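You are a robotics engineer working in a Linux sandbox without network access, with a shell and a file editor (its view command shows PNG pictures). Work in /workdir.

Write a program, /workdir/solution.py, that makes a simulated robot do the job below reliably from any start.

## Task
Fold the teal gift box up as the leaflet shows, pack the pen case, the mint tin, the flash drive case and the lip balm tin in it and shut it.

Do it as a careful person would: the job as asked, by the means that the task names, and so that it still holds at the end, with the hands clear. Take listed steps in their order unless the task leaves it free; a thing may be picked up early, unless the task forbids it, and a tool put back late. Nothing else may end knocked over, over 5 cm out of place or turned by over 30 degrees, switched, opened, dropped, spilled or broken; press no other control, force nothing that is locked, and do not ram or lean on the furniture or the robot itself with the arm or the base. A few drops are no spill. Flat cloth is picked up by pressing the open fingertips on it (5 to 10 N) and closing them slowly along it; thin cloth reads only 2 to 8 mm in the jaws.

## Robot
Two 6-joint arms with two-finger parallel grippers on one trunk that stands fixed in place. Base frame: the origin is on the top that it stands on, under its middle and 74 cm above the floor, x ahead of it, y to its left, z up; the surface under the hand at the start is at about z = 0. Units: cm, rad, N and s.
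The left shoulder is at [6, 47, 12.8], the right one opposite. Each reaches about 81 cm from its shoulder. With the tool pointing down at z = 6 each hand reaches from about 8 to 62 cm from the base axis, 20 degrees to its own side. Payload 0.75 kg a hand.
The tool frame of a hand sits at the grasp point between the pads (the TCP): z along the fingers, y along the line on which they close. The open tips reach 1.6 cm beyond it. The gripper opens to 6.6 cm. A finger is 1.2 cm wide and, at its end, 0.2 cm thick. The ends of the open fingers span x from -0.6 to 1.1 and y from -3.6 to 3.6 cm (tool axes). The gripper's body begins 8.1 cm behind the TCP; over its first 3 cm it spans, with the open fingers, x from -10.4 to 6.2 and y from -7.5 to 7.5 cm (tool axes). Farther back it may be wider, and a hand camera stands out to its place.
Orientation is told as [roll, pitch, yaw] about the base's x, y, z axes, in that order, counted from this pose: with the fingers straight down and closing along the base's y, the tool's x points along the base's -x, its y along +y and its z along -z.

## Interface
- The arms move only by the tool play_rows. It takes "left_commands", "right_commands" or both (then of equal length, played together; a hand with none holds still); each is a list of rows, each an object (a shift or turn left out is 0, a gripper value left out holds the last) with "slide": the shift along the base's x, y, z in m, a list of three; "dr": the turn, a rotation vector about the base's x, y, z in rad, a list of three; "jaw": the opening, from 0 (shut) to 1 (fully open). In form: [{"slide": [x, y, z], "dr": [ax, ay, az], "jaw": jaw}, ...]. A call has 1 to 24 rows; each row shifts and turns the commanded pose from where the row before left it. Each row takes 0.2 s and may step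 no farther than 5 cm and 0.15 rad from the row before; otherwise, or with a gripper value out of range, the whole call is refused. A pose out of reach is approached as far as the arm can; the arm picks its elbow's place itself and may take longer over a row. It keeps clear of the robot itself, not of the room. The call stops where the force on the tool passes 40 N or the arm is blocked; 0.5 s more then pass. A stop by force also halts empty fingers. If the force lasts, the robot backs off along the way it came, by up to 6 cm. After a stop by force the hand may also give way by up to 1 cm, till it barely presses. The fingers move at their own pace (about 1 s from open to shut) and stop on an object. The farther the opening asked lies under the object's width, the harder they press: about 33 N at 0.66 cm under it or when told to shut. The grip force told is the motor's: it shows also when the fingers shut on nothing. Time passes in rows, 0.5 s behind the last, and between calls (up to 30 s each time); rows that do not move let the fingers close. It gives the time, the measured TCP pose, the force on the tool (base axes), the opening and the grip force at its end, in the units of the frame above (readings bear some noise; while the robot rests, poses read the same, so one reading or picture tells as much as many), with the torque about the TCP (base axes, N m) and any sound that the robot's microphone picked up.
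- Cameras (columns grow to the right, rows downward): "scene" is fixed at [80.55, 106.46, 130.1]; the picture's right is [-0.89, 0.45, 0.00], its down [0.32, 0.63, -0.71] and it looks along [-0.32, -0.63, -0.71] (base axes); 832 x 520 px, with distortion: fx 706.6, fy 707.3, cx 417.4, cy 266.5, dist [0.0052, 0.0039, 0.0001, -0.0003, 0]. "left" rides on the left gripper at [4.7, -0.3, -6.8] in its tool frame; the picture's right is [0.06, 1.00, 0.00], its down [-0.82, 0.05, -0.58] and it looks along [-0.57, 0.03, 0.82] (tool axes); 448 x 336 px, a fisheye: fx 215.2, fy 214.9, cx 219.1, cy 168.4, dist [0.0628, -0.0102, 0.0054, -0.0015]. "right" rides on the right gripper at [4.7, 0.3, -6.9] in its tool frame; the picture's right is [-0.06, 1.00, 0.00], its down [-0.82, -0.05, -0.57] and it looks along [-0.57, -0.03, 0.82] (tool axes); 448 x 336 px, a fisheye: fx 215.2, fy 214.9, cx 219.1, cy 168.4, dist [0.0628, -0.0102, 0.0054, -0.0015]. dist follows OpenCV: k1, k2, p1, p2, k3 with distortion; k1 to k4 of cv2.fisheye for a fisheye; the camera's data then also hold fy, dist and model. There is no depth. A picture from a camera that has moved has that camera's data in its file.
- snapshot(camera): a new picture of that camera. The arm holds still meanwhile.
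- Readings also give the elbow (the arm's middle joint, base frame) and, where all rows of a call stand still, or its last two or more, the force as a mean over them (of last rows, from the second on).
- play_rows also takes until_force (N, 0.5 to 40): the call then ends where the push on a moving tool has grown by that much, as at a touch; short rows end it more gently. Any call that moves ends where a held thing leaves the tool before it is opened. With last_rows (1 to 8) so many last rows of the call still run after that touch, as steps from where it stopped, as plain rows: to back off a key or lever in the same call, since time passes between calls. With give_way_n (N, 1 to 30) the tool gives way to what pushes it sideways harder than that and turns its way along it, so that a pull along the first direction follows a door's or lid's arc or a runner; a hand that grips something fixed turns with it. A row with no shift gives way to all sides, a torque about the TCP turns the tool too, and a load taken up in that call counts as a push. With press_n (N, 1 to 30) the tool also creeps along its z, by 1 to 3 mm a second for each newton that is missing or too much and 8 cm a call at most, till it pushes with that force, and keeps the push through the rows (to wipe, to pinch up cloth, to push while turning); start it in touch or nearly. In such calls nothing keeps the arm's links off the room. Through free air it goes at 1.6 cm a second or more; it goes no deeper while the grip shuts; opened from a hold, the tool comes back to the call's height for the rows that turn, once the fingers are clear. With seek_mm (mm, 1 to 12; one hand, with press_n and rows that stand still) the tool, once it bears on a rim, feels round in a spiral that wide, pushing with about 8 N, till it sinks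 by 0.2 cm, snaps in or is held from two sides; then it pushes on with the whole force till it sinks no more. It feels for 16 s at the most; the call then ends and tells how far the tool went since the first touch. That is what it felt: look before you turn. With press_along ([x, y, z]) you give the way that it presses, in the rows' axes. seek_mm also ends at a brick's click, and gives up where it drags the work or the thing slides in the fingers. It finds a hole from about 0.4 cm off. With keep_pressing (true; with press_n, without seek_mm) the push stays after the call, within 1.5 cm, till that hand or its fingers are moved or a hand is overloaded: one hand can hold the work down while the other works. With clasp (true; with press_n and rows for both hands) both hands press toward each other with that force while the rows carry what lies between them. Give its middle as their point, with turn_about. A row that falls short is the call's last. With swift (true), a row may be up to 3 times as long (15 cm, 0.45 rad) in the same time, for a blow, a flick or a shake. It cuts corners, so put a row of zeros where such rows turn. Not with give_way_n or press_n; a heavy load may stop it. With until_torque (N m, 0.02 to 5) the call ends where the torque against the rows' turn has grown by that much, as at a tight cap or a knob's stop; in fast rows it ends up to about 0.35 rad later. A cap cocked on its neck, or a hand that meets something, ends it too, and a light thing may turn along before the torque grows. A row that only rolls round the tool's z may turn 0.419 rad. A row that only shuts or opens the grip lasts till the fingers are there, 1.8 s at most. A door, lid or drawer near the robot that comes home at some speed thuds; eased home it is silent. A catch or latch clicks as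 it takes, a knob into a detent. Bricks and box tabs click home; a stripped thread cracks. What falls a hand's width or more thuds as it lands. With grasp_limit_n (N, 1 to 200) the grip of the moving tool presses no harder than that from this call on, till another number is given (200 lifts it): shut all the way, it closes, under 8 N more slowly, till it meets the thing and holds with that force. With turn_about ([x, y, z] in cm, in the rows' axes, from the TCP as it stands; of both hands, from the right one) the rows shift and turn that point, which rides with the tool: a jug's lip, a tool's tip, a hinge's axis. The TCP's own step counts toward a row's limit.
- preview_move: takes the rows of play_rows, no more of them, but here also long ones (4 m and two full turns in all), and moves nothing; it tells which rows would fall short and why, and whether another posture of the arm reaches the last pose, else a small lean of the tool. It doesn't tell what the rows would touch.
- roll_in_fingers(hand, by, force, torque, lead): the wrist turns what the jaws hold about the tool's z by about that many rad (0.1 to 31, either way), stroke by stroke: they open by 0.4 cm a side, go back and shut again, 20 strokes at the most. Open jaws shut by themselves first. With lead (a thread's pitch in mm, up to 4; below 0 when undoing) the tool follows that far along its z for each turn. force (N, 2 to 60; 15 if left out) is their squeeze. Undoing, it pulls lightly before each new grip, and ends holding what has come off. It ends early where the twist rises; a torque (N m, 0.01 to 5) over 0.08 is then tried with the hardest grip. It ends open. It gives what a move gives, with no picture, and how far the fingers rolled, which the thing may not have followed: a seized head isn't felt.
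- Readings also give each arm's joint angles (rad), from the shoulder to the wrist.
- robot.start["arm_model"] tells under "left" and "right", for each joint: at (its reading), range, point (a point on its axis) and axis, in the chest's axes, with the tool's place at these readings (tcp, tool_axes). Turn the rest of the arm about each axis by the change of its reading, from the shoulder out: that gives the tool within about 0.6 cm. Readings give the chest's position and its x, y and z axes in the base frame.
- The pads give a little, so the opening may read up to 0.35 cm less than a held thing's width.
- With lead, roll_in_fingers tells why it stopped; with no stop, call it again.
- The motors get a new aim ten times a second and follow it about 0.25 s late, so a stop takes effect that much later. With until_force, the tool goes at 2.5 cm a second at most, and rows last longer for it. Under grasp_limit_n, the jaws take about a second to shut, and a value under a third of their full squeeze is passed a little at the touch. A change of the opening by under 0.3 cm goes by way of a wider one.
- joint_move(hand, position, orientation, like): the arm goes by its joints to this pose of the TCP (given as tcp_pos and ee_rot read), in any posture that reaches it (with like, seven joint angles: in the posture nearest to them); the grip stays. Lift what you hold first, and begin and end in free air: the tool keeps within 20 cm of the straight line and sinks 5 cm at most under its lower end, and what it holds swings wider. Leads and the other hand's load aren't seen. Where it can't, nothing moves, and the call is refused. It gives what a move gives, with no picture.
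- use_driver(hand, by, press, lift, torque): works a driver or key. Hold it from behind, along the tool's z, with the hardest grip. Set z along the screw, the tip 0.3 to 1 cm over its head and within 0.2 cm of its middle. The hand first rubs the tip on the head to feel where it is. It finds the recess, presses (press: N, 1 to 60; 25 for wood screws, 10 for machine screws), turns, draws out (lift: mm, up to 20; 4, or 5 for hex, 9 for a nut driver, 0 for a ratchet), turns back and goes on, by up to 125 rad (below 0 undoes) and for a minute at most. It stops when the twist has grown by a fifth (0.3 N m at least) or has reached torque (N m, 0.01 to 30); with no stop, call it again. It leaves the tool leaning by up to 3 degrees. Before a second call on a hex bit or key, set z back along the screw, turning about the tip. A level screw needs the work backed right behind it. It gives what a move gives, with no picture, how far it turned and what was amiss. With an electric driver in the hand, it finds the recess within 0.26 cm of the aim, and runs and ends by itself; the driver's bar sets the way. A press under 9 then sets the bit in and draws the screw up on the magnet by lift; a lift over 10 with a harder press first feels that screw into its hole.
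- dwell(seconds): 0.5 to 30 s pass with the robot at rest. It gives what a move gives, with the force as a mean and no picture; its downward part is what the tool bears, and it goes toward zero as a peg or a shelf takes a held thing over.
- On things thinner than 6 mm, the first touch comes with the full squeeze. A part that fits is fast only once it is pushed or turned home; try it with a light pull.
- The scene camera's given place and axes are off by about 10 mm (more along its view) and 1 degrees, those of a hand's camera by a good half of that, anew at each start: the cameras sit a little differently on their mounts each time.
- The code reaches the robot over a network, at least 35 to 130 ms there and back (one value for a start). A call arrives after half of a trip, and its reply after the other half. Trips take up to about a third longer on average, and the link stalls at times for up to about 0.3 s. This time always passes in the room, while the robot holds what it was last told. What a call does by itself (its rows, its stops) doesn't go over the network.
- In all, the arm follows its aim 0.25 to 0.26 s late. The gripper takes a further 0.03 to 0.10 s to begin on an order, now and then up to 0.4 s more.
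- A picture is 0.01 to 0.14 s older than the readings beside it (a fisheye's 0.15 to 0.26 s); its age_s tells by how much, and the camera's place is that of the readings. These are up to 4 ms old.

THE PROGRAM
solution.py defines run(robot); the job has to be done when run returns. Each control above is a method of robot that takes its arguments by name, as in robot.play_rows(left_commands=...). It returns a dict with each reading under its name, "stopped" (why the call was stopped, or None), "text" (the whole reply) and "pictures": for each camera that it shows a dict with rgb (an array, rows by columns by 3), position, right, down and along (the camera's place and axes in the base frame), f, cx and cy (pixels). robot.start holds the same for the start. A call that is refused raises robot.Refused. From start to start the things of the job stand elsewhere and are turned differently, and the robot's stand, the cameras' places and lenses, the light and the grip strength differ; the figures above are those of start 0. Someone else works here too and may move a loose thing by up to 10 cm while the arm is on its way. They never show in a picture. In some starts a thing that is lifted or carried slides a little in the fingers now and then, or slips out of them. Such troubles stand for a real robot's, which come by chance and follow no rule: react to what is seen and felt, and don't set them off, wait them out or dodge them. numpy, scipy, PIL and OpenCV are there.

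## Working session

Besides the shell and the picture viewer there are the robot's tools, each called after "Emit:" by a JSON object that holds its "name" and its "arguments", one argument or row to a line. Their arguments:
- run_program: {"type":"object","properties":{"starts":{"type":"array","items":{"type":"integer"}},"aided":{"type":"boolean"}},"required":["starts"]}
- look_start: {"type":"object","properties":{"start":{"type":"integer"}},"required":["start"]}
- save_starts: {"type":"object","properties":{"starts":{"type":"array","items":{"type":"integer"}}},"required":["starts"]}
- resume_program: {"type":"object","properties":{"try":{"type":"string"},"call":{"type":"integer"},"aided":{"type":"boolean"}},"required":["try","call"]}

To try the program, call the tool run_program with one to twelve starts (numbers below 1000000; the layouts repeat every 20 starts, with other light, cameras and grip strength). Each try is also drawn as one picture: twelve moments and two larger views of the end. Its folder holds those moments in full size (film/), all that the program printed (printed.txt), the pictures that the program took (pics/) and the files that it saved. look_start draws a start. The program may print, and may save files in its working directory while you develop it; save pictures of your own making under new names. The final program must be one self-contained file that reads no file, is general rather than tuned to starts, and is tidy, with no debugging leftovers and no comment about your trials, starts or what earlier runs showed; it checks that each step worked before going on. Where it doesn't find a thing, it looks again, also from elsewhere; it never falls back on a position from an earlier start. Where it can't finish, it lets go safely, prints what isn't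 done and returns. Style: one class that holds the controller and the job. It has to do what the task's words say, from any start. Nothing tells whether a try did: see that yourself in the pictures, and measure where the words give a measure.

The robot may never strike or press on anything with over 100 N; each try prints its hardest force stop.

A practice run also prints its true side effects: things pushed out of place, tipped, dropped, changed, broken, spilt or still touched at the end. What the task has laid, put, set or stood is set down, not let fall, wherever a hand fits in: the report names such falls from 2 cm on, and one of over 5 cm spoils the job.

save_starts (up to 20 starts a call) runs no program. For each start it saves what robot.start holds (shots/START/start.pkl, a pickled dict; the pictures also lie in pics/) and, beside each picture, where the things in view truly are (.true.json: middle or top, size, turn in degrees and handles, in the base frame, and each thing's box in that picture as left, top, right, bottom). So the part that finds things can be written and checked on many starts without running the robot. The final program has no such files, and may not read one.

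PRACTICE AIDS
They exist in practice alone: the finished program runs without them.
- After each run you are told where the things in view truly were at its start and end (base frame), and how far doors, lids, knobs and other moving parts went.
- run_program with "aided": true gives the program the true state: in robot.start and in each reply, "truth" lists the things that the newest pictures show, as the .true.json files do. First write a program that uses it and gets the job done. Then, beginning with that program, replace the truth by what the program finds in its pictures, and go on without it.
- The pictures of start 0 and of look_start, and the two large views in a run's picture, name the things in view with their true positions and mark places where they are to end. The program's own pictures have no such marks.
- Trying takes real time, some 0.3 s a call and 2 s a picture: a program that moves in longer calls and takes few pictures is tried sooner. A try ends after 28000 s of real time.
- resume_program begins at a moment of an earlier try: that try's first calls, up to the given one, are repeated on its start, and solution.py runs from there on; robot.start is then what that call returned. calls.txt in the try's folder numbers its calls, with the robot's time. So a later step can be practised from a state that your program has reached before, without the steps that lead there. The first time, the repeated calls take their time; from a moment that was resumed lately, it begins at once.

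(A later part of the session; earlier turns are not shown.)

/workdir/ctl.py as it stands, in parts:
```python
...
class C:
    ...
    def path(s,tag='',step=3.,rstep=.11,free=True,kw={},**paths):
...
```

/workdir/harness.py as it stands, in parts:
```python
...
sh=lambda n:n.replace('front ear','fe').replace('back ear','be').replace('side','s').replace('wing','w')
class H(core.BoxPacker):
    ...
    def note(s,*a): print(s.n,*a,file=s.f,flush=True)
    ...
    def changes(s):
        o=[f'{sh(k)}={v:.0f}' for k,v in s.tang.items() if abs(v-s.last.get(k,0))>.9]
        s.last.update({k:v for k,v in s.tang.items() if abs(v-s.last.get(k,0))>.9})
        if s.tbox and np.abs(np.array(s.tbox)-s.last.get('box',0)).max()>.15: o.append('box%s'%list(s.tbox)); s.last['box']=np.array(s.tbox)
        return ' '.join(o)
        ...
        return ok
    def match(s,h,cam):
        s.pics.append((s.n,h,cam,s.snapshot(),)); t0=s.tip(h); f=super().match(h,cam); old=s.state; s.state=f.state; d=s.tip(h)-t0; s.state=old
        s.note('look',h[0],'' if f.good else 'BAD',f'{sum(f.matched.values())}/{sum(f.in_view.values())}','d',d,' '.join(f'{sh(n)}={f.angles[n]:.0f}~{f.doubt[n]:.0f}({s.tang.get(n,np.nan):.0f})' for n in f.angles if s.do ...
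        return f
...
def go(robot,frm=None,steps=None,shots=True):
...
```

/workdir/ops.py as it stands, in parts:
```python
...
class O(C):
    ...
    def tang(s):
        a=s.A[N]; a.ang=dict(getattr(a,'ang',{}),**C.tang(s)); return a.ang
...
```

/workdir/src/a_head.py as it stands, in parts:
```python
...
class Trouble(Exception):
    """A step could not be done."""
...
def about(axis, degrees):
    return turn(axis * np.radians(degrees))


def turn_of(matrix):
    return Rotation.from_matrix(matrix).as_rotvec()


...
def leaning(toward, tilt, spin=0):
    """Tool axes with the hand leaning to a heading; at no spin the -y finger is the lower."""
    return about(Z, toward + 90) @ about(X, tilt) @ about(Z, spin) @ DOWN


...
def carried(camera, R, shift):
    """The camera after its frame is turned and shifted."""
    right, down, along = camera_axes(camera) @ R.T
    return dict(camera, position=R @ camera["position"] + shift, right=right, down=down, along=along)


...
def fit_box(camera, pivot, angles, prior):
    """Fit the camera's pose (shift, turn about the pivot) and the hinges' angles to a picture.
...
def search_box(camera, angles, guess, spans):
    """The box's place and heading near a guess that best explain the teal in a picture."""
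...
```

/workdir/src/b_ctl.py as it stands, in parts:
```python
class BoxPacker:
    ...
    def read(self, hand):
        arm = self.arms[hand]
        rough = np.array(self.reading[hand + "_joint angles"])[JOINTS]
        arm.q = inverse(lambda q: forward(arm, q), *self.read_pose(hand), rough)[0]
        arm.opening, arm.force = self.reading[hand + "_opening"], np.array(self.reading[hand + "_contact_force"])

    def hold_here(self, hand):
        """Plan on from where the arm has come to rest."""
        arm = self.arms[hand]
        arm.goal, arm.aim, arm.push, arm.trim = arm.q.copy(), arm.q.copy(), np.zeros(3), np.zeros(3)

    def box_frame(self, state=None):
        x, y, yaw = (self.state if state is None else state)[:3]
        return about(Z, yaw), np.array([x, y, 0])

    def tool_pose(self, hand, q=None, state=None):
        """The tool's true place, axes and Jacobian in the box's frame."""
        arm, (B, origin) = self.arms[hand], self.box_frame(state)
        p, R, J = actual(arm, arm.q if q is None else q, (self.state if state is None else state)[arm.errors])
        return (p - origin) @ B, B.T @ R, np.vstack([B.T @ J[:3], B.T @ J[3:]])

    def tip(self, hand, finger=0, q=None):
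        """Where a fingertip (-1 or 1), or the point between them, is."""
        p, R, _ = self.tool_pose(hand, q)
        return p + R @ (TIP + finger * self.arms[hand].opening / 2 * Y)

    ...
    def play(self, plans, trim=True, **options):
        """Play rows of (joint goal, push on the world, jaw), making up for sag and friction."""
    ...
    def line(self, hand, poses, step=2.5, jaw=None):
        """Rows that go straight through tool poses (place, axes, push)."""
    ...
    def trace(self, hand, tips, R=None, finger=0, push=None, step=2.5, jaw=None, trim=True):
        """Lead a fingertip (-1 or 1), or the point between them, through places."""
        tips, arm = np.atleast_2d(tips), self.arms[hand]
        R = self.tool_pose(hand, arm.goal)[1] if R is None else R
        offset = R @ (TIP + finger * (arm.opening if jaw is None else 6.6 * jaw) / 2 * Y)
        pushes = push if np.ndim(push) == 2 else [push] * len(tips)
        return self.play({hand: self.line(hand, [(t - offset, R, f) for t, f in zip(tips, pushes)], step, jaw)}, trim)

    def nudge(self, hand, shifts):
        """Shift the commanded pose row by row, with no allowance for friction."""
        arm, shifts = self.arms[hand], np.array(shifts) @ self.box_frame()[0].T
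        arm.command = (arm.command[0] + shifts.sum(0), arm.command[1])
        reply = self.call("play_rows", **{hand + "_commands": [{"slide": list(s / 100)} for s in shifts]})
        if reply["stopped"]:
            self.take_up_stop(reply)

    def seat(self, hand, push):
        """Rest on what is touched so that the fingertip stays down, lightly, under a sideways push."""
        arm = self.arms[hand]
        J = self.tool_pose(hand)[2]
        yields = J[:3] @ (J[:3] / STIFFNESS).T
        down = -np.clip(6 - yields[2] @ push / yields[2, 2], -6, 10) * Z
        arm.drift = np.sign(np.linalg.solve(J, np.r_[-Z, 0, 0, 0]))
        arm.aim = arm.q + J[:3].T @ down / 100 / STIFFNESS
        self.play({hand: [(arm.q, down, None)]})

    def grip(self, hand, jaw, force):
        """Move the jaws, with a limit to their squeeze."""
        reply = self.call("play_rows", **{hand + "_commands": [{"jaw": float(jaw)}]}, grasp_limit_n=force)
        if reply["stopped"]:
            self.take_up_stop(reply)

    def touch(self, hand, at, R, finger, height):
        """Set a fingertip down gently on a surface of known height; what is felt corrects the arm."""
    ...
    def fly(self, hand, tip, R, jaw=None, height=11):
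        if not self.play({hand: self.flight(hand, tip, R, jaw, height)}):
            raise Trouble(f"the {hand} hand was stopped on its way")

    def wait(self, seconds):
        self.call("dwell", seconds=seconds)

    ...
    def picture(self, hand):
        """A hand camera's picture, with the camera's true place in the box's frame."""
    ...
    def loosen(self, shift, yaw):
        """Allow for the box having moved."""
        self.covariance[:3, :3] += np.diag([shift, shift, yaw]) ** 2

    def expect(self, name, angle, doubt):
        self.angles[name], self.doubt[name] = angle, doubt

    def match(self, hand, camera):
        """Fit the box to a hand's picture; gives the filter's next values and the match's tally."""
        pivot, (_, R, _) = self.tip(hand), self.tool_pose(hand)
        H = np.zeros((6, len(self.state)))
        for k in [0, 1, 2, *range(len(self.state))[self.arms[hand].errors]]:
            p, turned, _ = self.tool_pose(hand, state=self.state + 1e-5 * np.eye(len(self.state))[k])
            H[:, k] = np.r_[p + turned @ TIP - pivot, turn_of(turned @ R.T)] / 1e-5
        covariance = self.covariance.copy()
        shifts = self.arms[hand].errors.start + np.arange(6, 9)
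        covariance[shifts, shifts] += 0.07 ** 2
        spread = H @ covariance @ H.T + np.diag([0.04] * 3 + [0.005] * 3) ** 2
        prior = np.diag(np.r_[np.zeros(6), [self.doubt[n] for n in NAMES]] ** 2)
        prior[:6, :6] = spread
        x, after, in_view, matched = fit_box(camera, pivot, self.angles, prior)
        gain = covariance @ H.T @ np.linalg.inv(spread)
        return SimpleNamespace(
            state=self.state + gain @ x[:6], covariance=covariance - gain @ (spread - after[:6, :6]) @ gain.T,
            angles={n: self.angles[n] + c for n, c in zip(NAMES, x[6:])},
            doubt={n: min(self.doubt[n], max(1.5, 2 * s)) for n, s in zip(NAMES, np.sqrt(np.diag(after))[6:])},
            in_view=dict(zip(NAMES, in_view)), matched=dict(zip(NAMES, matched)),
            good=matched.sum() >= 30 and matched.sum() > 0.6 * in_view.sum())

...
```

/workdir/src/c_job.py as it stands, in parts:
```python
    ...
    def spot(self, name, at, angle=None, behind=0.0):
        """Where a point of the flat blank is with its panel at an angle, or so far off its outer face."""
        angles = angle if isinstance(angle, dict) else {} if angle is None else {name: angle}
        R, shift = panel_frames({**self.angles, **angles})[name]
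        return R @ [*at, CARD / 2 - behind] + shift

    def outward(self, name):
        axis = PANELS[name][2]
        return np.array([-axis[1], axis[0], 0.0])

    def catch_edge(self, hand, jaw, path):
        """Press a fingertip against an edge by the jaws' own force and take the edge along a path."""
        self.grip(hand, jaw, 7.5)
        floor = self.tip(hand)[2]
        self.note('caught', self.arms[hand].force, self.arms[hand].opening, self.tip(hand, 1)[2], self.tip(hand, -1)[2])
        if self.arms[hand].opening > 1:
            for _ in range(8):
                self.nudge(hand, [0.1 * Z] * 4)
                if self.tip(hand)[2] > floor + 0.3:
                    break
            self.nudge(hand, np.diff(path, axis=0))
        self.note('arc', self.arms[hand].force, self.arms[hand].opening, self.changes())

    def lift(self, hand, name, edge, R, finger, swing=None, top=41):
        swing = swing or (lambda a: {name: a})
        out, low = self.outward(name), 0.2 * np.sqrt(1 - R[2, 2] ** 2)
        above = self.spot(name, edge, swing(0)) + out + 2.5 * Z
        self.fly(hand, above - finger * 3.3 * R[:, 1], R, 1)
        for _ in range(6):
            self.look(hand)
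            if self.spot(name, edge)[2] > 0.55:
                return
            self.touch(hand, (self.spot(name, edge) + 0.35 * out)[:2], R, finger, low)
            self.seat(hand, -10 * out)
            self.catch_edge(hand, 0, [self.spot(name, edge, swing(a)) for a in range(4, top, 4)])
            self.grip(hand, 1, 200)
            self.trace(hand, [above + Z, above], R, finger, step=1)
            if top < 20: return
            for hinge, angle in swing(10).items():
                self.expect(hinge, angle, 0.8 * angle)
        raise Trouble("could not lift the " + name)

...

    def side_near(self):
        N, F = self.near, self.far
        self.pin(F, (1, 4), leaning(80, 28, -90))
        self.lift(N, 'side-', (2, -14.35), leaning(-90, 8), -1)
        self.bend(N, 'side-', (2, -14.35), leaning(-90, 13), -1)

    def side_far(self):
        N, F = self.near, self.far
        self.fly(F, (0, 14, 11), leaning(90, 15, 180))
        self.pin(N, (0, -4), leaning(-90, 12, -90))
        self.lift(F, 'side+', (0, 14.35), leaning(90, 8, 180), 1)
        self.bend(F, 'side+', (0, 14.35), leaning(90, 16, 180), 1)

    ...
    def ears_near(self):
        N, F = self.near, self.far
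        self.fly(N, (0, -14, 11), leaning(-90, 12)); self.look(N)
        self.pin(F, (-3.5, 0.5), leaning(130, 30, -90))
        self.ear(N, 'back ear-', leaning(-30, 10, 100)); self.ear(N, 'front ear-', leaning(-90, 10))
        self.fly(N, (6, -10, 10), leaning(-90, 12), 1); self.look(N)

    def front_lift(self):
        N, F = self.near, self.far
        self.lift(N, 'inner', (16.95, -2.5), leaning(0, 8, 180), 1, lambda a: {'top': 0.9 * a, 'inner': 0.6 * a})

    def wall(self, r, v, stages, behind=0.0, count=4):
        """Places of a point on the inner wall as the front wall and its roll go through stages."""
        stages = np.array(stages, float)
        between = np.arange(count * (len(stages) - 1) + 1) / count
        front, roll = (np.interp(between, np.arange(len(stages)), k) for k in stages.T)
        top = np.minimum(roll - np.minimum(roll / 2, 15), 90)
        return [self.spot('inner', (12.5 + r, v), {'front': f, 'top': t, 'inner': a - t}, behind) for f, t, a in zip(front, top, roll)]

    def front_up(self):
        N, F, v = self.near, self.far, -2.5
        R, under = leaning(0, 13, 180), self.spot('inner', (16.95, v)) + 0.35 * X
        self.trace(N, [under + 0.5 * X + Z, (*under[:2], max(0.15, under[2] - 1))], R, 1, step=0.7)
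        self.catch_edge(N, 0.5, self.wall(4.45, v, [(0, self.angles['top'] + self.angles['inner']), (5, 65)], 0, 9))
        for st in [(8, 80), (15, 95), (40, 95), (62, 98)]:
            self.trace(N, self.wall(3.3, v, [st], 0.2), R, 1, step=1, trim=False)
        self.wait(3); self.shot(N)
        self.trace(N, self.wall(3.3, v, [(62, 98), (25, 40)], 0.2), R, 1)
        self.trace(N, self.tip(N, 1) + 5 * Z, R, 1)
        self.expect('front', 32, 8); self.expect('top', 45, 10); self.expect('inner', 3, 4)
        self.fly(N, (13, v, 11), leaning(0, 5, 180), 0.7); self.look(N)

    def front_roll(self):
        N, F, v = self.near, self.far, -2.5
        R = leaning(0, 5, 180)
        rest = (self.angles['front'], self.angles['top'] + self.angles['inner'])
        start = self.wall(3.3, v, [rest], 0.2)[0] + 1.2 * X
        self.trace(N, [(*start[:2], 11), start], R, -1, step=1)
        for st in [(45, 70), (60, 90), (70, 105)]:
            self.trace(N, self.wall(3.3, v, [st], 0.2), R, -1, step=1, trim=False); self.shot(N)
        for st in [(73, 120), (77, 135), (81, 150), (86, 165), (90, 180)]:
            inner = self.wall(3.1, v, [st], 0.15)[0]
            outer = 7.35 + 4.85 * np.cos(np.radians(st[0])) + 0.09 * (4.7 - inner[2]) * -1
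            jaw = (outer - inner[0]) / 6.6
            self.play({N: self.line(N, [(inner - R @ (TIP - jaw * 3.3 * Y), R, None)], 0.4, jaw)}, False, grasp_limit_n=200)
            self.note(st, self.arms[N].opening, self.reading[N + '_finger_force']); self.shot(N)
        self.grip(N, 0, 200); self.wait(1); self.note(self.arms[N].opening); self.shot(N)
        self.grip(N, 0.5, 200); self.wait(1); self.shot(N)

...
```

```bash
cd /workdir; W=120 ./L 2 | grep -E "##|caught|arc|TXT|TROU|Err|BAD|touch (le|ri)" | sed -E 's/([0-9]\.[0-9]{2})[0-9]+/\1/g'
```

```text
## runs/034_start1
19 touch left 0.2 [ 0.3 -2.4  5.1]
26 touch right 0.11 [-1.1 -2.1 10.2]
28 caught [ -2.5 -10.2   9.6] 3.83 0.50 0.03
34 arc [  2.6 -11.   -5.7] 2.29 s-=13 box[29.8, -16.6, 0.2, 89.0, 0]
42 touch right 0.1 [-1.8  0.1  6.2]
49 touch left 0.12 [-1.2  1.  10.9]
51 caught [-3.9 10.2 11.3] 4.2 0.04 0.56
57 arc [-1.   8.5 -0.3] 2.5 s+=8 box[29.7, -16.5, 0.2, 89.0, 0]
67 touch left 0.0 [-0.1  2.9  4.8]
75 touch right 0.02 [ 0.1 -1.5 11.7]
77 caught [ -1.6 -12.    8.3] 4.01 0.54 0.04
82 arc [ 1.5 -8.4 -5.2] 2.65 s-=10 box[29.4, -16.3, 0.2, 89.0, 0]
90 touch right 0.07 [0.3 0.4 4.2]
97 touch left 0.12 [ 0.9 -1.9  7.2]
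99 caught [-4.4  9.3 10.2] 4.42 0.03 0.59
106 arc [-5.9 14.5 -4.2] 2.72 s+=8 box[29.3, -16.1, 0.2, 89.0, 0]
116 touch left -0.02 [ 2.4 -2.9  6.8]
124 touch right 0.04 [-0.8 -3.7 16.3]
126 caught [ -1.9 -10.2   9.4] 4.2 0.55 0.01
131 arc [ 1.9 -8.8 -6. ] 2.77 s-=8 box[28.9, -16.0, 0.2, 88.0, 0]
140 touch right 0.02 [-0.8 -0.8  7. ]
148 touch left 0.13 [ 0.8 -1.1  9.6]
150 caught [-4.1  9.6 11.5] 4.58 0.04 0.62
156 arc [-0.7  8.5  0.3] 2.89 s+=7 box[28.8, -15.7, 0.2, 88.0, 0]
## runs/034_start8
8 look r BAD 77/232 d [ 1.58  2.25 -0.51] 
19 touch left 0.12 [-0.2  0.5  6.2]
25 touch right 0.26 [ 0.1 -2.  10.7]
27 caught [ 1.4 -9.2 13.3] 4.4 0.57 0.02
32 arc [  1.3 -10.   -5.3] 2.75 s-=11 box[19.9, -11.7, 0.2, 90.0, 0]
41 touch right 0.04 [-0.6  1.   9.3]
49 touch left 0.05 [ 0.3 -2.5 12.1]
51 caught [-1.   8.9 12.3] 4.59 0.02 0.59
59 arc [ 0.1 11.5 -6.1] 2.32 s+=8 box[19.8, -11.4, 0.2, 90.0, 0]
69 touch left 0.01 [-0.3  1.2  4.8]
76 touch right 0.09 [-0.5 -2.  11.6]
78 caught [ 0.3 -9.9 14.2] 4.67 0.64 0.01
83 arc [ 2.6 -9.8 -7.9] 2.77 s-=10 box[19.5, -11.4, 0.2, 89.0, 0]
92 touch right 0.04 [-0.7 -0.9  7.6]
100 touch left 0.09 [ 0.6  1.2 12. ]
102 caught [-1.3  9.1 14. ] 4.52 0.02 0.58
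110 arc [-0.4 10.5 -5.3] 2.2 s+=9 box[19.4, -11.1, 0.2, 90.0, 0]
120 touch left 0.01 [ 0.  -0.3  4.1]
127 touch right 0.1 [-0.6 -1.5 10.7]
129 caught [ -0.6 -10.2  12.4] 4.64 0.63 0.02
134 arc [ 1.3 -9.3 -7.3] 2.62 s-=10 box[19.2, -11.0, 0.2, 88.0, 0]
143 touch right 0.01 [-0.6 -1.4  6.7]
151 touch left 0.09 [ 1.2  0.  11.8]
153 caught [-1.8  8.1 13.5] 4.57 0.02 0.59
161 arc [-0.4 10.3 -5.1] 2.28 s+=9 box[19.1, -10.8, 0.2, 89.0, 0]
```

```bash
cd /workdir; sed -i "/if top < 20: return/d; s/, swing=None, top=41)/, swing=None)/; s/range(4, top, 4)/range(4, 41, 4)/; /self.note('caught'/d" src/c_job.py; cat > solution.py <<'E'
import sys; sys.path.insert(0,'/workdir')
import harness
def run(robot): harness.go(robot)
E
cat > L <<'E'
#!/bin/bash
# show the log of the n newest runs, from step S on
cd /workdir; for d in $(ls -d runs/* | tail -${1:-1}); do echo "## $d"; awk -v s="===== $S" 'index($0,s){p=1} p||/TROUBLE|TXT|BAD/' $d/log.txt | grep -v " touch . e" | grep -v "wait $" | cut -c1-${W:-200}; grep -A30 Traceback $d/printed.txt | tail -8; done
E
```

```text
(no output)
```

Emit:
{"name": "run_program", "arguments": {
  "starts": [1,6],
  "aided": true
}}

```text
start 1: the program ran to its end; ended at 287 s after 166 calls; force stops 0; side effects: gift box is still touched; picture: runs/035_start1/film.png
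truly, at the start (base frame, cm): teal gift box middle [30.0, -17.0, 0.2], turned 90.0 degrees; pen case middle [13.5, 29.6, 1.4], turned 51.0 degrees; teal gift box inside top [29.8, -17.0, 0.3], turned 90.0 degrees; mint tin middle [16.6, 21.5, 1.3], turned 51.0 degrees; flash drive case middle [22.0, 28.3, 1.4], turned 51.0 degrees; lip balm tin middle [25.3, 20.1, 1.4], turned 51.0 degrees; teal gift box right side middle [30.0, -5.0, 0.2], turned to 0.0 degrees (shut 90.0, open 0.0); teal gift box right front ear middle [39.7, -5.0, 0.2], turned to -0.0 degrees (shut 90.0, open 0.0); teal gift box front wall middle [39.5, -17.0, 0.2], turned to -0.0 degrees (shut 90.0, open 0.0); teal gift box wall top middle [42.2, -17.0, 0.2], turned to -0.0 degrees (shut 90.0, open 0.0); teal gift box right back ear middle [20.5, -5.0, 0.2], turned to 0.0 degrees (shut 90.0, open 0.0); teal gift box inner wall middle [44.8, -17.0, 0.2], turned to 0.0 degrees (shut 90.0, open 0.0); teal gift box back wall middle [20.4, -17.0, 0.2], turned to -0.0 degrees (shut 90.0, open 0.0); gift tray middle [19.7, 24.6, 0.6], turned 51.0 degrees; teal gift box left side middle [30.0, -29.0, 0.2], turned to 0.0 degrees (shut 90.0, open 0.0); teal gift box left front ear middle [39.7, -29.0, 0.2], turned to -0.0 degrees (shut 90.0, open 0.0)
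truly, at the end (base frame, cm): teal gift box middle [29.9, -16.7, 0.2], turned 88.0 degrees; pen case middle [13.5, 29.6, 1.4], turned 51.0 degrees; teal gift box inside top [29.7, -16.7, 0.3], turned 88.0 degrees; mint tin middle [16.6, 21.5, 1.3], turned 51.0 degrees; flash drive case middle [22.0, 28.3, 1.4], turned 51.0 degrees; lip balm tin middle [25.3, 20.1, 1.4], turned 51.0 degrees; teal gift box right side middle [30.3, -4.8, 1.0], turned to 20.5 degrees (shut 90.0, open 0.0); teal gift box left side middle [29.6, -27.2, 2.4], turned to 69.4 degrees (shut 90.0, open 0.0); teal gift box right front ear middle [40.0, -5.1, 1.0], turned to -0.0 degrees (shut 90.0, open 0.0); teal gift box right back ear middle [20.8, -4.6, 1.0], turned to 0.1 degrees (shut 90.0, open 0.0); teal gift box front wall middle [39.4, -16.9, 0.2], turned to 0.0 degrees (shut 90.0, open 0.0); teal gift box left front ear middle [39.3, -27.4, 2.4], turned to 0.0 degrees (shut 90.0, open 0.0); teal gift box left back ear middle [20.1, -26.9, 2.3], turned to 0.0 degrees (shut 90.0, open 0.0); teal gift box back wall middle [20.4, -16.4, 0.2], turned to 0.1 degrees (shut 90.0, open 0.0); teal gift box wall top middle [42.1, -17.0, 0.2], turned to -0.0 degrees (shut 90.0, open 0.0); teal gift box inner wall middle [44.8, -17.1, 0.2], turned to -0.0 degrees (shut 90.0, open 0.0)
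truly, parts that move: teal gift box right side turns from 90 (shut) to 0 (open) degrees: 0 at the start, 0 to 20.5 on the way, 20.5 at the end; teal gift box right front ear turns from 90 (shut) to 0 (open) degrees: -0 at the start, -0 to -0 on the way, -0 at the end; teal gift box front wall turns from 90 (shut) to 0 (open) degrees: -0 at the start, -0 to -0 on the way, 0 at the end; teal gift box wall top turns from 90 (shut) to 0 (open) degrees: -0 at the start, -0 to -0 on the way, -0 at the end; teal gift box right back ear turns from 90 (shut) to 0 (open) degrees: 0 at the start, 0 to 0.1 on the way, 0.1 at the end; teal gift box inner wall turns from 90 (shut) to 0 (open) degrees: 0 at the start, 0 to 0 on the way, -0 at the end; teal gift box back wall turns from 90 (shut) to 0 (open) degrees: -0 at the start, -0 to 0.1 on the way, 0.1 at the end; teal gift box left side turns from 90 (shut) to 0 (open) degrees: 0 at the start, 0 to 121.1 on the way, 69.4 at the end

start 6: the program ran to its end; ended at 385 s after 225 calls; force stops 4, the hardest at 50 N; side effects: gift box is still touched; gift box inner is still touched; picture: runs/035_start6/film.png
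truly, at the start (base frame, cm): teal gift box middle [20.0, -17.0, 0.2], turned 90.0 degrees; pen case middle [23.3, 23.2, 1.4], turned -73.0 degrees; teal gift box inside top [19.8, -17.0, 0.3], turned 90.0 degrees; mint tin middle [14.9, 25.2, 1.3], turned -73.0 degrees; flash drive case middle [17.4, 16.9, 1.4], turned -73.0 degrees; lip balm tin middle [8.8, 18.8, 1.4], turned -73.0 degrees; teal gift box right front ear middle [29.7, -5.0, 0.2], turned to -0.0 degrees (shut 90.0, open 0.0); teal gift box inner wall middle [34.8, -17.0, 0.2], turned to 0.0 degrees (shut 90.0, open 0.0); teal gift box wall top middle [32.2, -17.0, 0.2], turned to -0.0 degrees (shut 90.0, open 0.0); teal gift box front wall middle [29.5, -17.0, 0.2], turned to -0.0 degrees (shut 90.0, open 0.0); teal gift box right side middle [20.0, -5.0, 0.2], turned to 0.0 degrees (shut 90.0, open 0.0); gift tray middle [15.7, 20.9, 0.6], turned -73.0 degrees; teal gift box right back ear middle [10.5, -5.0, 0.2], turned to 0.0 degrees (shut 90.0, open 0.0); teal gift box left front ear middle [29.7, -29.0, 0.2], turned to -0.0 degrees (shut 90.0, open 0.0); teal gift box back wall middle [10.4, -17.0, 0.2], turned to -0.0 degrees (shut 90.0, open 0.0); teal gift box left side middle [20.0, -29.0, 0.2], turned to 0.0 degrees (shut 90.0, open 0.0)
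truly, at the end (base frame, cm): teal gift box middle [18.2, -16.3, 0.2], turned 86.0 degrees; pen case middle [23.3, 23.2, 1.4], turned -73.0 degrees; teal gift box inside top [18.0, -16.3, 0.3], turned 86.0 degrees; mint tin middle [14.9, 25.2, 1.3], turned -73.0 degrees; flash drive case middle [17.4, 16.9, 1.4], turned -73.0 degrees; lip balm tin middle [8.8, 18.8, 1.4], turned -73.0 degrees; teal gift box wall top middle [26.3, -16.9, 4.7], turned to 95.5 degrees (shut 90.0, open 0.0); teal gift box inner wall middle [23.7, -16.7, 5.0], turned to 7.0 degrees (shut 90.0, open 0.0); teal gift box front wall middle [26.0, -16.9, 2.4], turned to 73.2 degrees (shut 90.0, open 0.0); teal gift box left front ear middle [23.8, -23.6, 2.6], turned to 103.9 degrees (shut 90.0, open 0.0); teal gift box back wall middle [8.7, -15.6, 0.2], turned to 0.0 degrees (shut 90.0, open 0.0); teal gift box left back ear middle [10.4, -22.8, 2.6], turned to 79.3 degrees (shut 90.0, open 0.0); teal gift box left side middle [17.5, -26.0, 2.5], turned to 88.2 degrees (shut 90.0, open 0.0); teal gift box right side middle [19.1, -4.5, 1.2], turned to 25.9 degrees (shut 90.0, open 0.0); teal gift box right back ear middle [9.6, -3.8, 1.1], turned to -1.0 degrees (shut 90.0, open 0.0); teal gift box lid middle [-0.3, -14.9, 0.2], turned to -0.0 degrees (shut 90.0, open 0.0)
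truly, parts that move: teal gift box right front ear turns from 90 (shut) to 0 (open) degrees: -0 at the start, -0.3 to -0 on the way, -0.3 at the end; teal gift box inner wall turns from 90 (shut) to 0 (open) degrees: 0 at the start, -1.3 to 13.2 on the way, 7 at the end; teal gift box wall top turns from 90 (shut) to 0 (open) degrees: -0 at the start, -0 to 101.5 on the way, 95.5 at the end; teal gift box front wall turns from 90 (shut) to 0 (open) degrees: -0 at the start, -0 to 74.2 on the way, 73.2 at the end; teal gift box right side turns from 90 (shut) to 0 (open) degrees: 0 at the start, 0 to 26.5 on the way, 25.9 at the end; teal gift box right back ear turns from 90 (shut) to 0 (open) degrees: 0 at the start, -1.1 to 0.1 on the way, -1 at the end; teal gift box left front ear turns from 90 (shut) to 0 (open) degrees: -0 at the start, -0 to 146 on the way, 103.9 at the end; teal gift box back wall turns from 90 (shut) to 0 (open) degrees: -0 at the start, -0.1 to 0.1 on the way, 0 at the end
```

```bash
cd /workdir; S=front_lift ./L 2
```

```text
## runs/035_start1
163 TROUBLE could not lift the side+
## runs/035_start6
147   TXT ["left hand out of reach, approached as far as the arm can: row 2 (row 2: the arm would meet the robot's body; short by 1.3 cm and 0.035 rad)"]
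160 ===== front_lift 302.3
163 look r  76/82 d [ 0.1  -0.27 -0.11] s+=87~4(26) fe+=73~12(-0) be+=75~12(-1) be-=75~12(79)
168 touch right -0.19 [ 0.6 -2.7  7.6]
169 lift r e[ 0. -0. -0.] F[ 1  0 16] 
177 arc [ 3.1  4.4 -0.1] 1.28 inner=-1 top=10 box[18.3, -16.5, 0.2, 86.0, 0]
181 look r  65/65 d [ 0.98  0.95 -0.01] top=5~6(10) inner=4~5(-1) s+=87~4(26) fe+=73~12(-0) be+=75~12(-1) be-=75~12(79)
181 ===== front_up 336.9
188 arc [ 9.   3.5 -0.5] 3.32 inner=13 top=44 front=15 box[17.9, -16.6, 0.2, 85.0, 0]
189 front_up  inner=11 front=16
190 front_up r e[ 0.5 -0.2  0.1] F[10  6  1] inner=12 top=58 front=20
191 front_up r e[ 0.4 -0.1  0.1] F[8 6 0] top=68 front=40
192 front_up r e[0.4 0.  0.4] F[7 5 3] inner=11 top=76 front=58 fe-=85
193 wait front=60 fe-=87
195 front_up  inner=2 top=42 front=31 fe-=79
199 look r  76/88 d [ 0.52  0.41 -0.05] front=28~2(31) top=45~10(42) inner=3~4(2) s+=87~4(26) fe+=73~12(-0) be+=75~12(-1) be-=75~12(79)
199 ===== front_roll 364.4
201 front_roll  inner=4 top=55 front=50
203 front_roll  inner=7 top=70 front=65 fe-=85
205 front_roll r e[ 0.3 -0.1  0.5] F[4 2 8] inner=9 top=82 front=74 fe-=110 s-=77
207 go r e[ 0.4 -0.1  0.7] F[ 3 -7 29] inner=11 top=96 front=72 fe-=114 s-=89
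207 (73, 120) 3.88 1.2
209   TXT ['stopped in row 3 (right hand): the force on the tool passed its limit at 48 N (the readings are from after the stop); the commanded pose is now the measured one']
209 go  inner=13 top=94
209 (77, 135) 3.43 1.2
211   TXT ['stopped in row 6 (right hand): the force on the tool passed its limit at 46 N (the readings are from after the stop); the commanded pose is now the measured one']
211 go  inner=10 top=96 front=70 fe-=109
211 (81, 150) 2.77 1.0
213   TXT ['stopped in row 7 (right hand): the force on the tool passed its limit at 48 N (the readings are from after the stop); the commanded pose is now the measured one']
213 go  inner=12 front=66 fe-=92 box[18.1, -16.4, 0.2, 85.0, 0]
213 (86, 165) 1.96 1.3
215   TXT ['stopped in row 8 (right hand): the force on the tool passed its limit at 50 N (the readings are from after the stop); the commanded pose is now the measured one']
215 go  inner=10 top=99 front=60 fe-=88 s-=90 box[18.2, -16.3, 0.2, 86.0, 0]
215 (90, 180) 0.73 1.3
218 wait inner=9 top=102 front=56
218 0.01
221 wait inner=7 top=96 front=73 fe-=104 s-=88
222 ===== end 384.8
```

```bash
cd /workdir; for r in 035_start1 035_start6; do awk '/===== side_far/{p=1} /===== ears_near/{p=0} p' runs/$r/log.txt | grep -v " touch . e" | head -17 | cut -c1-150; done
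```

```text
49 ===== side_far 87.7
50 side_far  box[29.8, -16.2, 0.2, 89.0, 0]
56 touch right 0.08 [-0.9 -1.6  8.1]
57 side_far r e[-0. -0. -0.] F[ 5  7 20] 
60 look l  129/131 d [-0.06 -0.49  0.1 ] 
63 touch left 0.14 [ 0.4 -0.9  9.5]
71 arc [-6.3 11.5 -1.8] 0.0 box[29.8, -16.4, 0.2, 89.0, 0]
75 look l  114/117 d [-0.15  0.2   0.07] s+=-0~2(0)
81 touch left 0.08 [ 0.8 -1.2 10.3]
89 arc [-5.8 11.8 -1.3] 1.12 
93 look l  116/118 d [-0.11  0.13  0.07] s+=-0~2(0)
97 touch left 0.07 [ 0.4 -0.8  8. ]
105 arc [0.8 0.2 1.6] 0.0 
109 look l  112/118 d [-0.05  0.06  0.07] s+=-0~2(0)
114 touch left 0.06 [ 0.6 -0.6 10.2]
124 arc [-5.2 12.5 -2.1] 0.01 box[29.9, -16.6, 0.2, 88.0, 0]
128 look l  114/118 d [-0.09  0.07  0.07] s+=-0~2(0)
89 ===== side_far 149.1
90 side_far  box[19.6, -16.2, 0.2, 89.0, 0]
97 touch right -0.05 [0.7 0.3 6.1]
98 side_far r e[ 0. -0. -0.] F[ 5  6 18] 
101 look l  118/120 d [ 0.19 -0.56  0.07] 
104 touch left 0.11 [ 0.9 -4.8 12.7]
114 arc [ 0.7  0.  -1.3] 1.12 s+=10
118 look l  98/104 d [-0.    0.14  0.05] s+=11~2(10)
126 arc [-1.7  8.2 -0.1] 3.39 s+=26 box[19.5, -16.4, 0.2, 89.0, 0]
128 wait 
131 look l  79/123 d [0.12 0.02 0.01] s+=73~10(26)
131 ===== ears_far 228.3
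133 ear  be+=-1
134 wait 
138 wait 
```

```bash
cd /workdir; python - <<'E'
s=open('src/b_ctl.py').read()
a=s.index("    def seat("); b=s.index("    def grip(")
s=s[:a]+s[b:]
a=s.index("    def match(")
s=s[:a]+'''    def match(self, hand, camera, angles, doubt):
        """Fit the box to a hand's picture; gives the filter's next values and the match's tally."""
        pivot, (_, R, _) = self.tip(hand), self.tool_pose(hand)
        H = np.zeros((6, len(self.state)))
        for k in [0, 1, 2, *range(len(self.state))[self.arms[hand].errors]]:
            p, turned, _ = self.tool_pose(hand, state=self.state + 1e-5 * np.eye(len(self.state))[k])
            H[:, k] = np.r_[p + turned @ TIP - pivot, turn_of(turned @ R.T)] / 1e-5
        covariance = self.covariance.copy()
        shifts = self.arms[hand].errors.start + np.arange(6, 9)
        covariance[shifts, shifts] += 0.07 ** 2
        spread = H @ covariance @ H.T + np.diag([0.04] * 3 + [0.005] * 3) ** 2
        prior = np.diag(np.r_[np.zeros(6), [doubt[n] for n in NAMES]] ** 2)
        prior[:6, :6] = spread
        x, after, in_view, matched = fit_box(camera, pivot, angles, prior)
        gain = covariance @ H.T @ np.linalg.inv(spread)
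        return SimpleNamespace(
            state=self.state + gain @ x[:6], covariance=covariance - gain @ (spread - after[:6, :6]) @ gain.T,
            angles={n: angles[n] + c for n, c in zip(NAMES, x[6:])},
            doubt={n: min(doubt[n], max(1.5, 2 * s)) for n, s in zip(NAMES, np.sqrt(np.diag(after))[6:])},
            astray={n for n, v, m in zip(NAMES, in_view @ CARRIES, matched @ CARRIES) if v >= 6 and m < 0.55 * v},
            score=1.5 * matched.sum() - 0.5 * in_view.sum(), tally=(matched.sum(), in_view.sum()),
            good=matched.sum() >= 30 and matched.sum() > 0.6 * in_view.sum())

    def best_match(self, hand, camera):
        """The match, with other angles tried for lately moved panels that are not where expected."""
        found = self.match(hand, camera, self.angles, self.doubt)
        for name in NAMES:
            if self.doubt[name] > 2 and name in found.astray:
                tries = [self.match(hand, camera, {**found.angles, name: a}, {**self.doubt, name: 8})
                         for a in range(5, 100, 18)]
                found = max(tries + [found], key=lambda t: t.score)
        return found

    def look(self, hand, slip=0.25):
        """Update the box's place, its hinges and the arm's errors from a hand's picture."""
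        camera, before = self.picture(hand), self.state
        self.loosen(slip, 3 * slip)
        found = self.best_match(hand, camera)
        if not found.good:
            x, y, yaw = search_box(camera, self.angles, np.zeros(3), (12, 40))[1]
            B, self.state = self.box_frame()[0], before.copy()
            self.state[:3] += B @ [x, y, 0] + yaw * Z
            self.loosen(1.0, 3.0)
            found = self.best_match(hand, carried(camera, about(Z, -yaw), about(Z, -yaw) @ [-x, -y, 0]))
        if not found.good:
            self.state = before
            raise Trouble(f"the {hand} hand's camera does not show the box as expected")
        self.state, self.covariance = found.state, found.covariance
        self.angles, self.doubt = found.angles, found.doubt
        return found
'''
open('src/b_ctl.py','w').write(s)

s=open('harness.py').read()
s=s.replace("def match(s,h,cam):","def best_match(s,h,cam):").replace("super().match(h,cam)","super().best_match(h,cam)").replace("f'{sum(f.matched.values())}/{sum(f.in_view.values())}'","'%d/%d'%f.tally").replace("if s.doubt[n]>2))","if s.doubt[n]>2 and (f.doubt[n]<s.doubt[n] or abs(f.angles[n]-s.tang.get(n,0))>9)),[sh(n) for n in f.astray] or '')")
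open('harness.py','w').write(s)

s=open('src/c_job.py').read()
a=s.index("    def catch_edge("); b=s.index("    def side_near(")
s=s[:a]+'''    def catch_edge(self, hand, path, out, R, finger):
        """Press a fingertip against an edge by the jaws' own force and take the edge along a path."""
        arm, outside = self.arms[hand], path[0] + 0.35 * out
        if outside[2] < 1.8:
            self.touch(hand, outside[:2], R, finger, 0.2 * np.sqrt(1 - R[2, 2] ** 2))
            self.play({hand: [(arm.goal, -k * out - 5 * Z, None) for k in (3.5, 7)]})
        else:
            self.trace(hand, [outside + 0.5 * out + Z, outside - 1.5 * Z], R, finger, step=0.6)
            self.play({hand: [(arm.goal, -k * out, None) for k in (3.5, 7)]})
        self.grip(hand, 0.25, 7.5)
        floor = self.tip(hand)[2]
        self.note('caught', arm.force, arm.opening, self.tip(hand, finger))
        for _ in range(8):
            self.nudge(hand, [0.1 * Z] * 5)
            if self.tip(hand)[2] > floor + 0.15:
                break
        self.nudge(hand, np.diff(path, axis=0))
        self.note('arc', arm.force, arm.opening, self.changes())

    def lift(self, hand, name, edge, R, finger, swing=None):
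        swing = swing or (lambda a: {name: a})
        out = self.outward(name)
        above = self.spot(name, edge, swing(0)) + out + 3 * Z
        self.fly(hand, above - finger * 3.3 * R[:, 1], R, 1)
        for _ in range(6):
            self.look(hand)
            if self.spot(name, edge)[2] > 0.7:
                return
            self.catch_edge(hand, [self.spot(name, edge, swing(a)) for a in range(0, 41, 4)], out, R, finger)
            self.grip(hand, 1, 200)
            self.trace(hand, [above + Z, above], R, finger, step=1)
            for hinge, angle in swing(12).items():
                self.expect(hinge, angle, 0.8 * angle)
        raise Trouble("could not lift the " + name)

    def bend(self, hand, name, edge, R, finger, top=126, hold=5):
        out, arm = self.outward(name), self.arms[hand]
        for _ in range(3):
            self.catch_edge(hand, [self.spot(name, edge, a) for a in np.linspace(self.angles[name], 55, 9)], out, R, finger)
            self.grip(hand, arm.opening / 6.6 + 0.06, 200)
            self.hold_here(hand)
            inside = edge - 1.2 * out[:2]
            self.trace(hand, [self.spot(name, inside, a, 0.2) for a in np.linspace(68, top, 7)], R, finger, step=1, trim=False)
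            self.wait(hold)
            self.trace(hand, [self.spot(name, inside, a, 0.2) for a in np.linspace(top, 55, 5)] + [self.spot(name, edge, 45) + 3 * Z], R, finger)
            self.grip(hand, 1, 200)
            self.expect(name, 0.6 * (top - 5), 10); self.look(hand)
            if self.angles[name] > 0.5 * top:
                return
        raise Trouble("could not fold the " + name)

    def ear(self, hand, name, R):
        su, sv = 1 if 'front' in name else -1, 1 if '+' in name else -1
        top = 92 if su > 0 else 135
        at = lambda a: self.spot(name, (11 * su, 12.6 * sv), a, 0.7)
        self.fly(hand, at(-18) + sv * Y, R, 0, 8)
        self.trace(hand, [at(a) for a in np.linspace(-18, top, 10)], step=1.2, trim=False)
        self.wait(1)
        self.trace(hand, [at(a) for a in np.linspace(top, 0.4 * top, 4)] + [at(0.4 * top) + 5 * Z])
        self.expect(name, 0.6 * top, 12)

'''+s[b:]
s=s.replace("leaning(-90, 8)","leaning(-90, 9.5)").replace("leaning(90, 8, 180)","leaning(90, 9.5, 180)").replace("leaning(0, 8, 180)","leaning(0, 9.5, 180)")
s=s.replace("leaning(-90, 13), -1)","leaning(-90, 11), -1)").replace("leaning(90, 16, 180), 1)","leaning(90, 13, 180), 1)")
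s=s.replace("leaning(130, 30, -90))","leaning(125, 28, -90))").replace("(-3.5, 0.5)","(-3, 0.5)")
a=s.index("        R, under = leaning(0, 13, 180)"); b=s.index("            self.trace(N, self.wall(3.3, v, [st], 0.2), R, 1")
s=s[:a]+'''        R = leaning(0, 11, 180)
        self.catch_edge(N, self.wall(4.45, v, [(0, self.angles['top'] + self.angles['inner']), (5, 60)], 0, 9), X, R, 1)
        self.grip(N, self.arms[N].opening / 6.6 + 0.06, 200); self.hold_here(N)
        for st in [(15, 70), (45, 70), (70, 75), (82, 85)]:
'''+s[b:]
s=s.replace("[(62, 98), (25, 40)]","[(82, 85), (65, 55), (30, 35)]").replace("self.expect('front', 32, 8); self.expect('top', 45, 10)","self.expect('front', 44, 8); self.expect('top', 36, 10)")
s=s.replace("[(45, 70), (60, 90), (70, 105)]","[(60, 60), (78, 80), (84, 100)]").replace("[(73, 120), (77, 135), (81, 150), (86, 165), (90, 180)]","[(85, 118), (86, 135), (87, 150), (88, 165), (90, 180)]")
s=s.replace("self.wall(3.3, v, [st], 0.2), R, -1","self.wall(3.6, v, [st], 0.2), R, -1").replace("self.wall(3.3, v, [rest], 0.2)","self.wall(3.6, v, [rest], 0.2)").replace("self.wall(3.1, v, [st], 0.15)","self.wall(3.5, v, [st], 0.15)")
s=s.replace("            self.play({N: self.line(N, [(inner - R @ (TIP - jaw * 3.3 * Y), R, None)], 0.4, jaw)}, False, grasp_limit_n=200)\n","            if not self.play({N: self.line(N, [(inner - R @ (TIP - jaw * 3.3 * Y), R, None)], 0.4, jaw)}, False, grasp_limit_n=200): raise Trouble('stop')\n")
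open('src/c_job.py','w').write(s)
E
```

```text
(no output)
```

Emit:
{"name": "run_program", "arguments": {
  "starts": [1,6],
  "aided": true
}}

```text
start 1: the program ran to its end; ended at 235 s after 132 calls; force stops 0; side effects: none; picture: runs/036_start1/film.png
truly, at the start (base frame, cm): teal gift box middle [30.0, -17.0, 0.2], turned 90.0 degrees; pen case middle [13.5, 29.6, 1.4], turned 51.0 degrees; teal gift box inside top [29.8, -17.0, 0.3], turned 90.0 degrees; mint tin middle [16.6, 21.5, 1.3], turned 51.0 degrees; flash drive case middle [22.0, 28.3, 1.4], turned 51.0 degrees; lip balm tin middle [25.3, 20.1, 1.4], turned 51.0 degrees; teal gift box right side middle [30.0, -5.0, 0.2], turned to 0.0 degrees (shut 90.0, open 0.0); teal gift box right front ear middle [39.7, -5.0, 0.2], turned to -0.0 degrees (shut 90.0, open 0.0); teal gift box front wall middle [39.5, -17.0, 0.2], turned to -0.0 degrees (shut 90.0, open 0.0); teal gift box wall top middle [42.2, -17.0, 0.2], turned to -0.0 degrees (shut 90.0, open 0.0); teal gift box right back ear middle [20.5, -5.0, 0.2], turned to 0.0 degrees (shut 90.0, open 0.0); teal gift box inner wall middle [44.8, -17.0, 0.2], turned to 0.0 degrees (shut 90.0, open 0.0); teal gift box back wall middle [20.4, -17.0, 0.2], turned to -0.0 degrees (shut 90.0, open 0.0); gift tray middle [19.7, 24.6, 0.6], turned 51.0 degrees; teal gift box left side middle [30.0, -29.0, 0.2], turned to 0.0 degrees (shut 90.0, open 0.0); teal gift box left front ear middle [39.7, -29.0, 0.2], turned to -0.0 degrees (shut 90.0, open 0.0)
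truly, at the end (base frame, cm): teal gift box middle [29.5, -16.8, 0.2], turned 90.0 degrees; pen case middle [13.5, 29.6, 1.4], turned 51.0 degrees; teal gift box inside top [29.3, -16.8, 0.3], turned 90.0 degrees; mint tin middle [16.6, 21.5, 1.3], turned 51.0 degrees; flash drive case middle [22.0, 28.3, 1.4], turned 51.0 degrees; lip balm tin middle [25.3, 20.1, 1.4], turned 51.0 degrees; teal gift box right front ear middle [39.3, -5.1, 1.2], turned to -1.4 degrees (shut 90.0, open 0.0); teal gift box left side middle [29.4, -27.3, 2.4], turned to 68.9 degrees (shut 90.0, open 0.0); teal gift box left front ear middle [39.2, -27.4, 2.3], turned to 0.0 degrees (shut 90.0, open 0.0); teal gift box wall top middle [41.7, -16.9, 0.2], turned to -0.0 degrees (shut 90.0, open 0.0); teal gift box front wall middle [39.0, -16.9, 0.2], turned to 0.0 degrees (shut 90.0, open 0.0); teal gift box right side middle [29.6, -5.1, 1.3], turned to 28.6 degrees (shut 90.0, open 0.0); teal gift box left back ear middle [20.0, -27.2, 2.3], turned to 0.0 degrees (shut 90.0, open 0.0); teal gift box inner wall middle [44.4, -16.9, 0.2], turned to -0.0 degrees (shut 90.0, open 0.0); teal gift box back wall middle [20.0, -16.7, 0.2], turned to 0.0 degrees (shut 90.0, open 0.0); teal gift box right back ear middle [20.1, -5.0, 1.2], turned to -1.4 degrees (shut 90.0, open 0.0)
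truly, parts that move: teal gift box right side turns from 90 (shut) to 0 (open) degrees: 0 at the start, 0 to 52.8 on the way, 28.6 at the end; teal gift box right front ear turns from 90 (shut) to 0 (open) degrees: -0 at the start, -1.5 to -0 on the way, -1.4 at the end; teal gift box front wall turns from 90 (shut) to 0 (open) degrees: -0 at the start, -0 to 0.1 on the way, 0 at the end; teal gift box wall top turns from 90 (shut) to 0 (open) degrees: -0 at the start, -0 to -0 on the way, -0 at the end; teal gift box right back ear turns from 90 (shut) to 0 (open) degrees: 0 at the start, -2.6 to 0.1 on the way, -1.4 at the end; teal gift box inner wall turns from 90 (shut) to 0 (open) degrees: 0 at the start, 0 to 0 on the way, -0 at the end; teal gift box back wall turns from 90 (shut) to 0 (open) degrees: -0 at the start, -0 to 0.1 on the way, 0 at the end; teal gift box left side turns from 90 (shut) to 0 (open) degrees: 0 at the start, 0 to 120.2 on the way, 68.9 at the end

start 6: the program ran to its end; ended at 334 s after 199 calls; force stops 0; side effects: gift box is still touched; gift box front is still touched; picture: runs/036_start6/film.png
truly, at the start (base frame, cm): teal gift box middle [20.0, -17.0, 0.2], turned 90.0 degrees; pen case middle [23.3, 23.2, 1.4], turned -73.0 degrees; teal gift box inside top [19.8, -17.0, 0.3], turned 90.0 degrees; mint tin middle [14.9, 25.2, 1.3], turned -73.0 degrees; flash drive case middle [17.4, 16.9, 1.4], turned -73.0 degrees; lip balm tin middle [8.8, 18.8, 1.4], turned -73.0 degrees; teal gift box right front ear middle [29.7, -5.0, 0.2], turned to -0.0 degrees (shut 90.0, open 0.0); teal gift box inner wall middle [34.8, -17.0, 0.2], turned to 0.0 degrees (shut 90.0, open 0.0); teal gift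 box wall top middle [32.2, -17.0, 0.2], turned to -0.0 degrees (shut 90.0, open 0.0); teal gift box front wall middle [29.5, -17.0, 0.2], turned to -0.0 degrees (shut 90.0, open 0.0); teal gift box right side middle [20.0, -5.0, 0.2], turned to 0.0 degrees (shut 90.0, open 0.0); gift tray middle [15.7, 20.9, 0.6], turned -73.0 degrees; teal gift box right back ear middle [10.5, -5.0, 0.2], turned to 0.0 degrees (shut 90.0, open 0.0); teal gift box left front ear middle [29.7, -29.0, 0.2], turned to -0.0 degrees (shut 90.0, open 0.0); teal gift box back wall middle [10.4, -17.0, 0.2], turned to -0.0 degrees (shut 90.0, open 0.0); teal gift box left side middle [20.0, -29.0, 0.2], turned to 0.0 degrees (shut 90.0, open 0.0)
truly, at the end (base frame, cm): teal gift box middle [18.5, -16.2, 0.2], turned 85.0 degrees; pen case middle [23.3, 23.2, 1.4], turned -73.0 degrees; teal gift box inside top [18.3, -16.2, 0.3], turned 85.0 degrees; mint tin middle [14.9, 25.2, 1.3], turned -73.0 degrees; flash drive case middle [17.4, 16.9, 1.4], turned -73.0 degrees; lip balm tin middle [8.8, 18.8, 1.4], turned -73.0 degrees; teal gift box front wall middle [26.4, -16.9, 2.4], turned to 70.1 degrees (shut 90.0, open 0.0); teal gift box wall top middle [27.2, -17.0, 4.9], turned to 18.5 degrees (shut 90.0, open 0.0); teal gift box inner wall middle [27.3, -17.0, 7.6], turned to -0.7 degrees (shut 90.0, open 0.0); teal gift box left front ear middle [25.2, -25.1, 3.6], turned to 78.6 degrees (shut 90.0, open 0.0); teal gift box back wall middle [9.0, -15.5, 0.2], turned to 0.1 degrees (shut 90.0, open 0.0); teal gift box right side middle [19.4, -4.8, 1.7], turned to 40.3 degrees (shut 90.0, open 0.0); teal gift box left back ear middle [10.5, -24.1, 3.5], turned to 80.0 degrees (shut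 90.0, open 0.0); teal gift box right front ear middle [26.9, -7.3, 3.8], turned to 74.0 degrees (shut 90.0, open 0.0); teal gift box left side middle [17.6, -27.0, 2.2], turned to 60.7 degrees (shut 90.0, open 0.0); teal gift box right back ear middle [10.0, -4.0, 1.6], turned to -1.2 degrees (shut 90.0, open 0.0)
truly, parts that move: teal gift box right front ear turns from 90 (shut) to 0 (open) degrees: -0 at the start, -0 to 113.7 on the way, 74 at the end; teal gift box inner wall turns from 90 (shut) to 0 (open) degrees: 0 at the start, -3.6 to 15.1 on the way, -0.7 at the end; teal gift box wall top turns from 90 (shut) to 0 (open) degrees: -0 at the start, -0 to 49.5 on the way, 18.5 at the end; teal gift box front wall turns from 90 (shut) to 0 (open) degrees: -0 at the start, -0.1 to 88.2 on the way, 70.1 at the end; teal gift box right side turns from 90 (shut) to 0 (open) degrees: 0 at the start, 0 to 82.5 on the way, 40.3 at the end; teal gift box right back ear turns from 90 (shut) to 0 (open) degrees: 0 at the start, -2.3 to 0.1 on the way, -1.2 at the end; teal gift box left front ear turns from 90 (shut) to 0 (open) degrees: -0 at the start, -0 to 109.4 on the way, 78.6 at the end; teal gift box back wall turns from 90 (shut) to 0 (open) degrees: -0 at the start, -0 to 0.1 on the way, 0.1 at the end
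```

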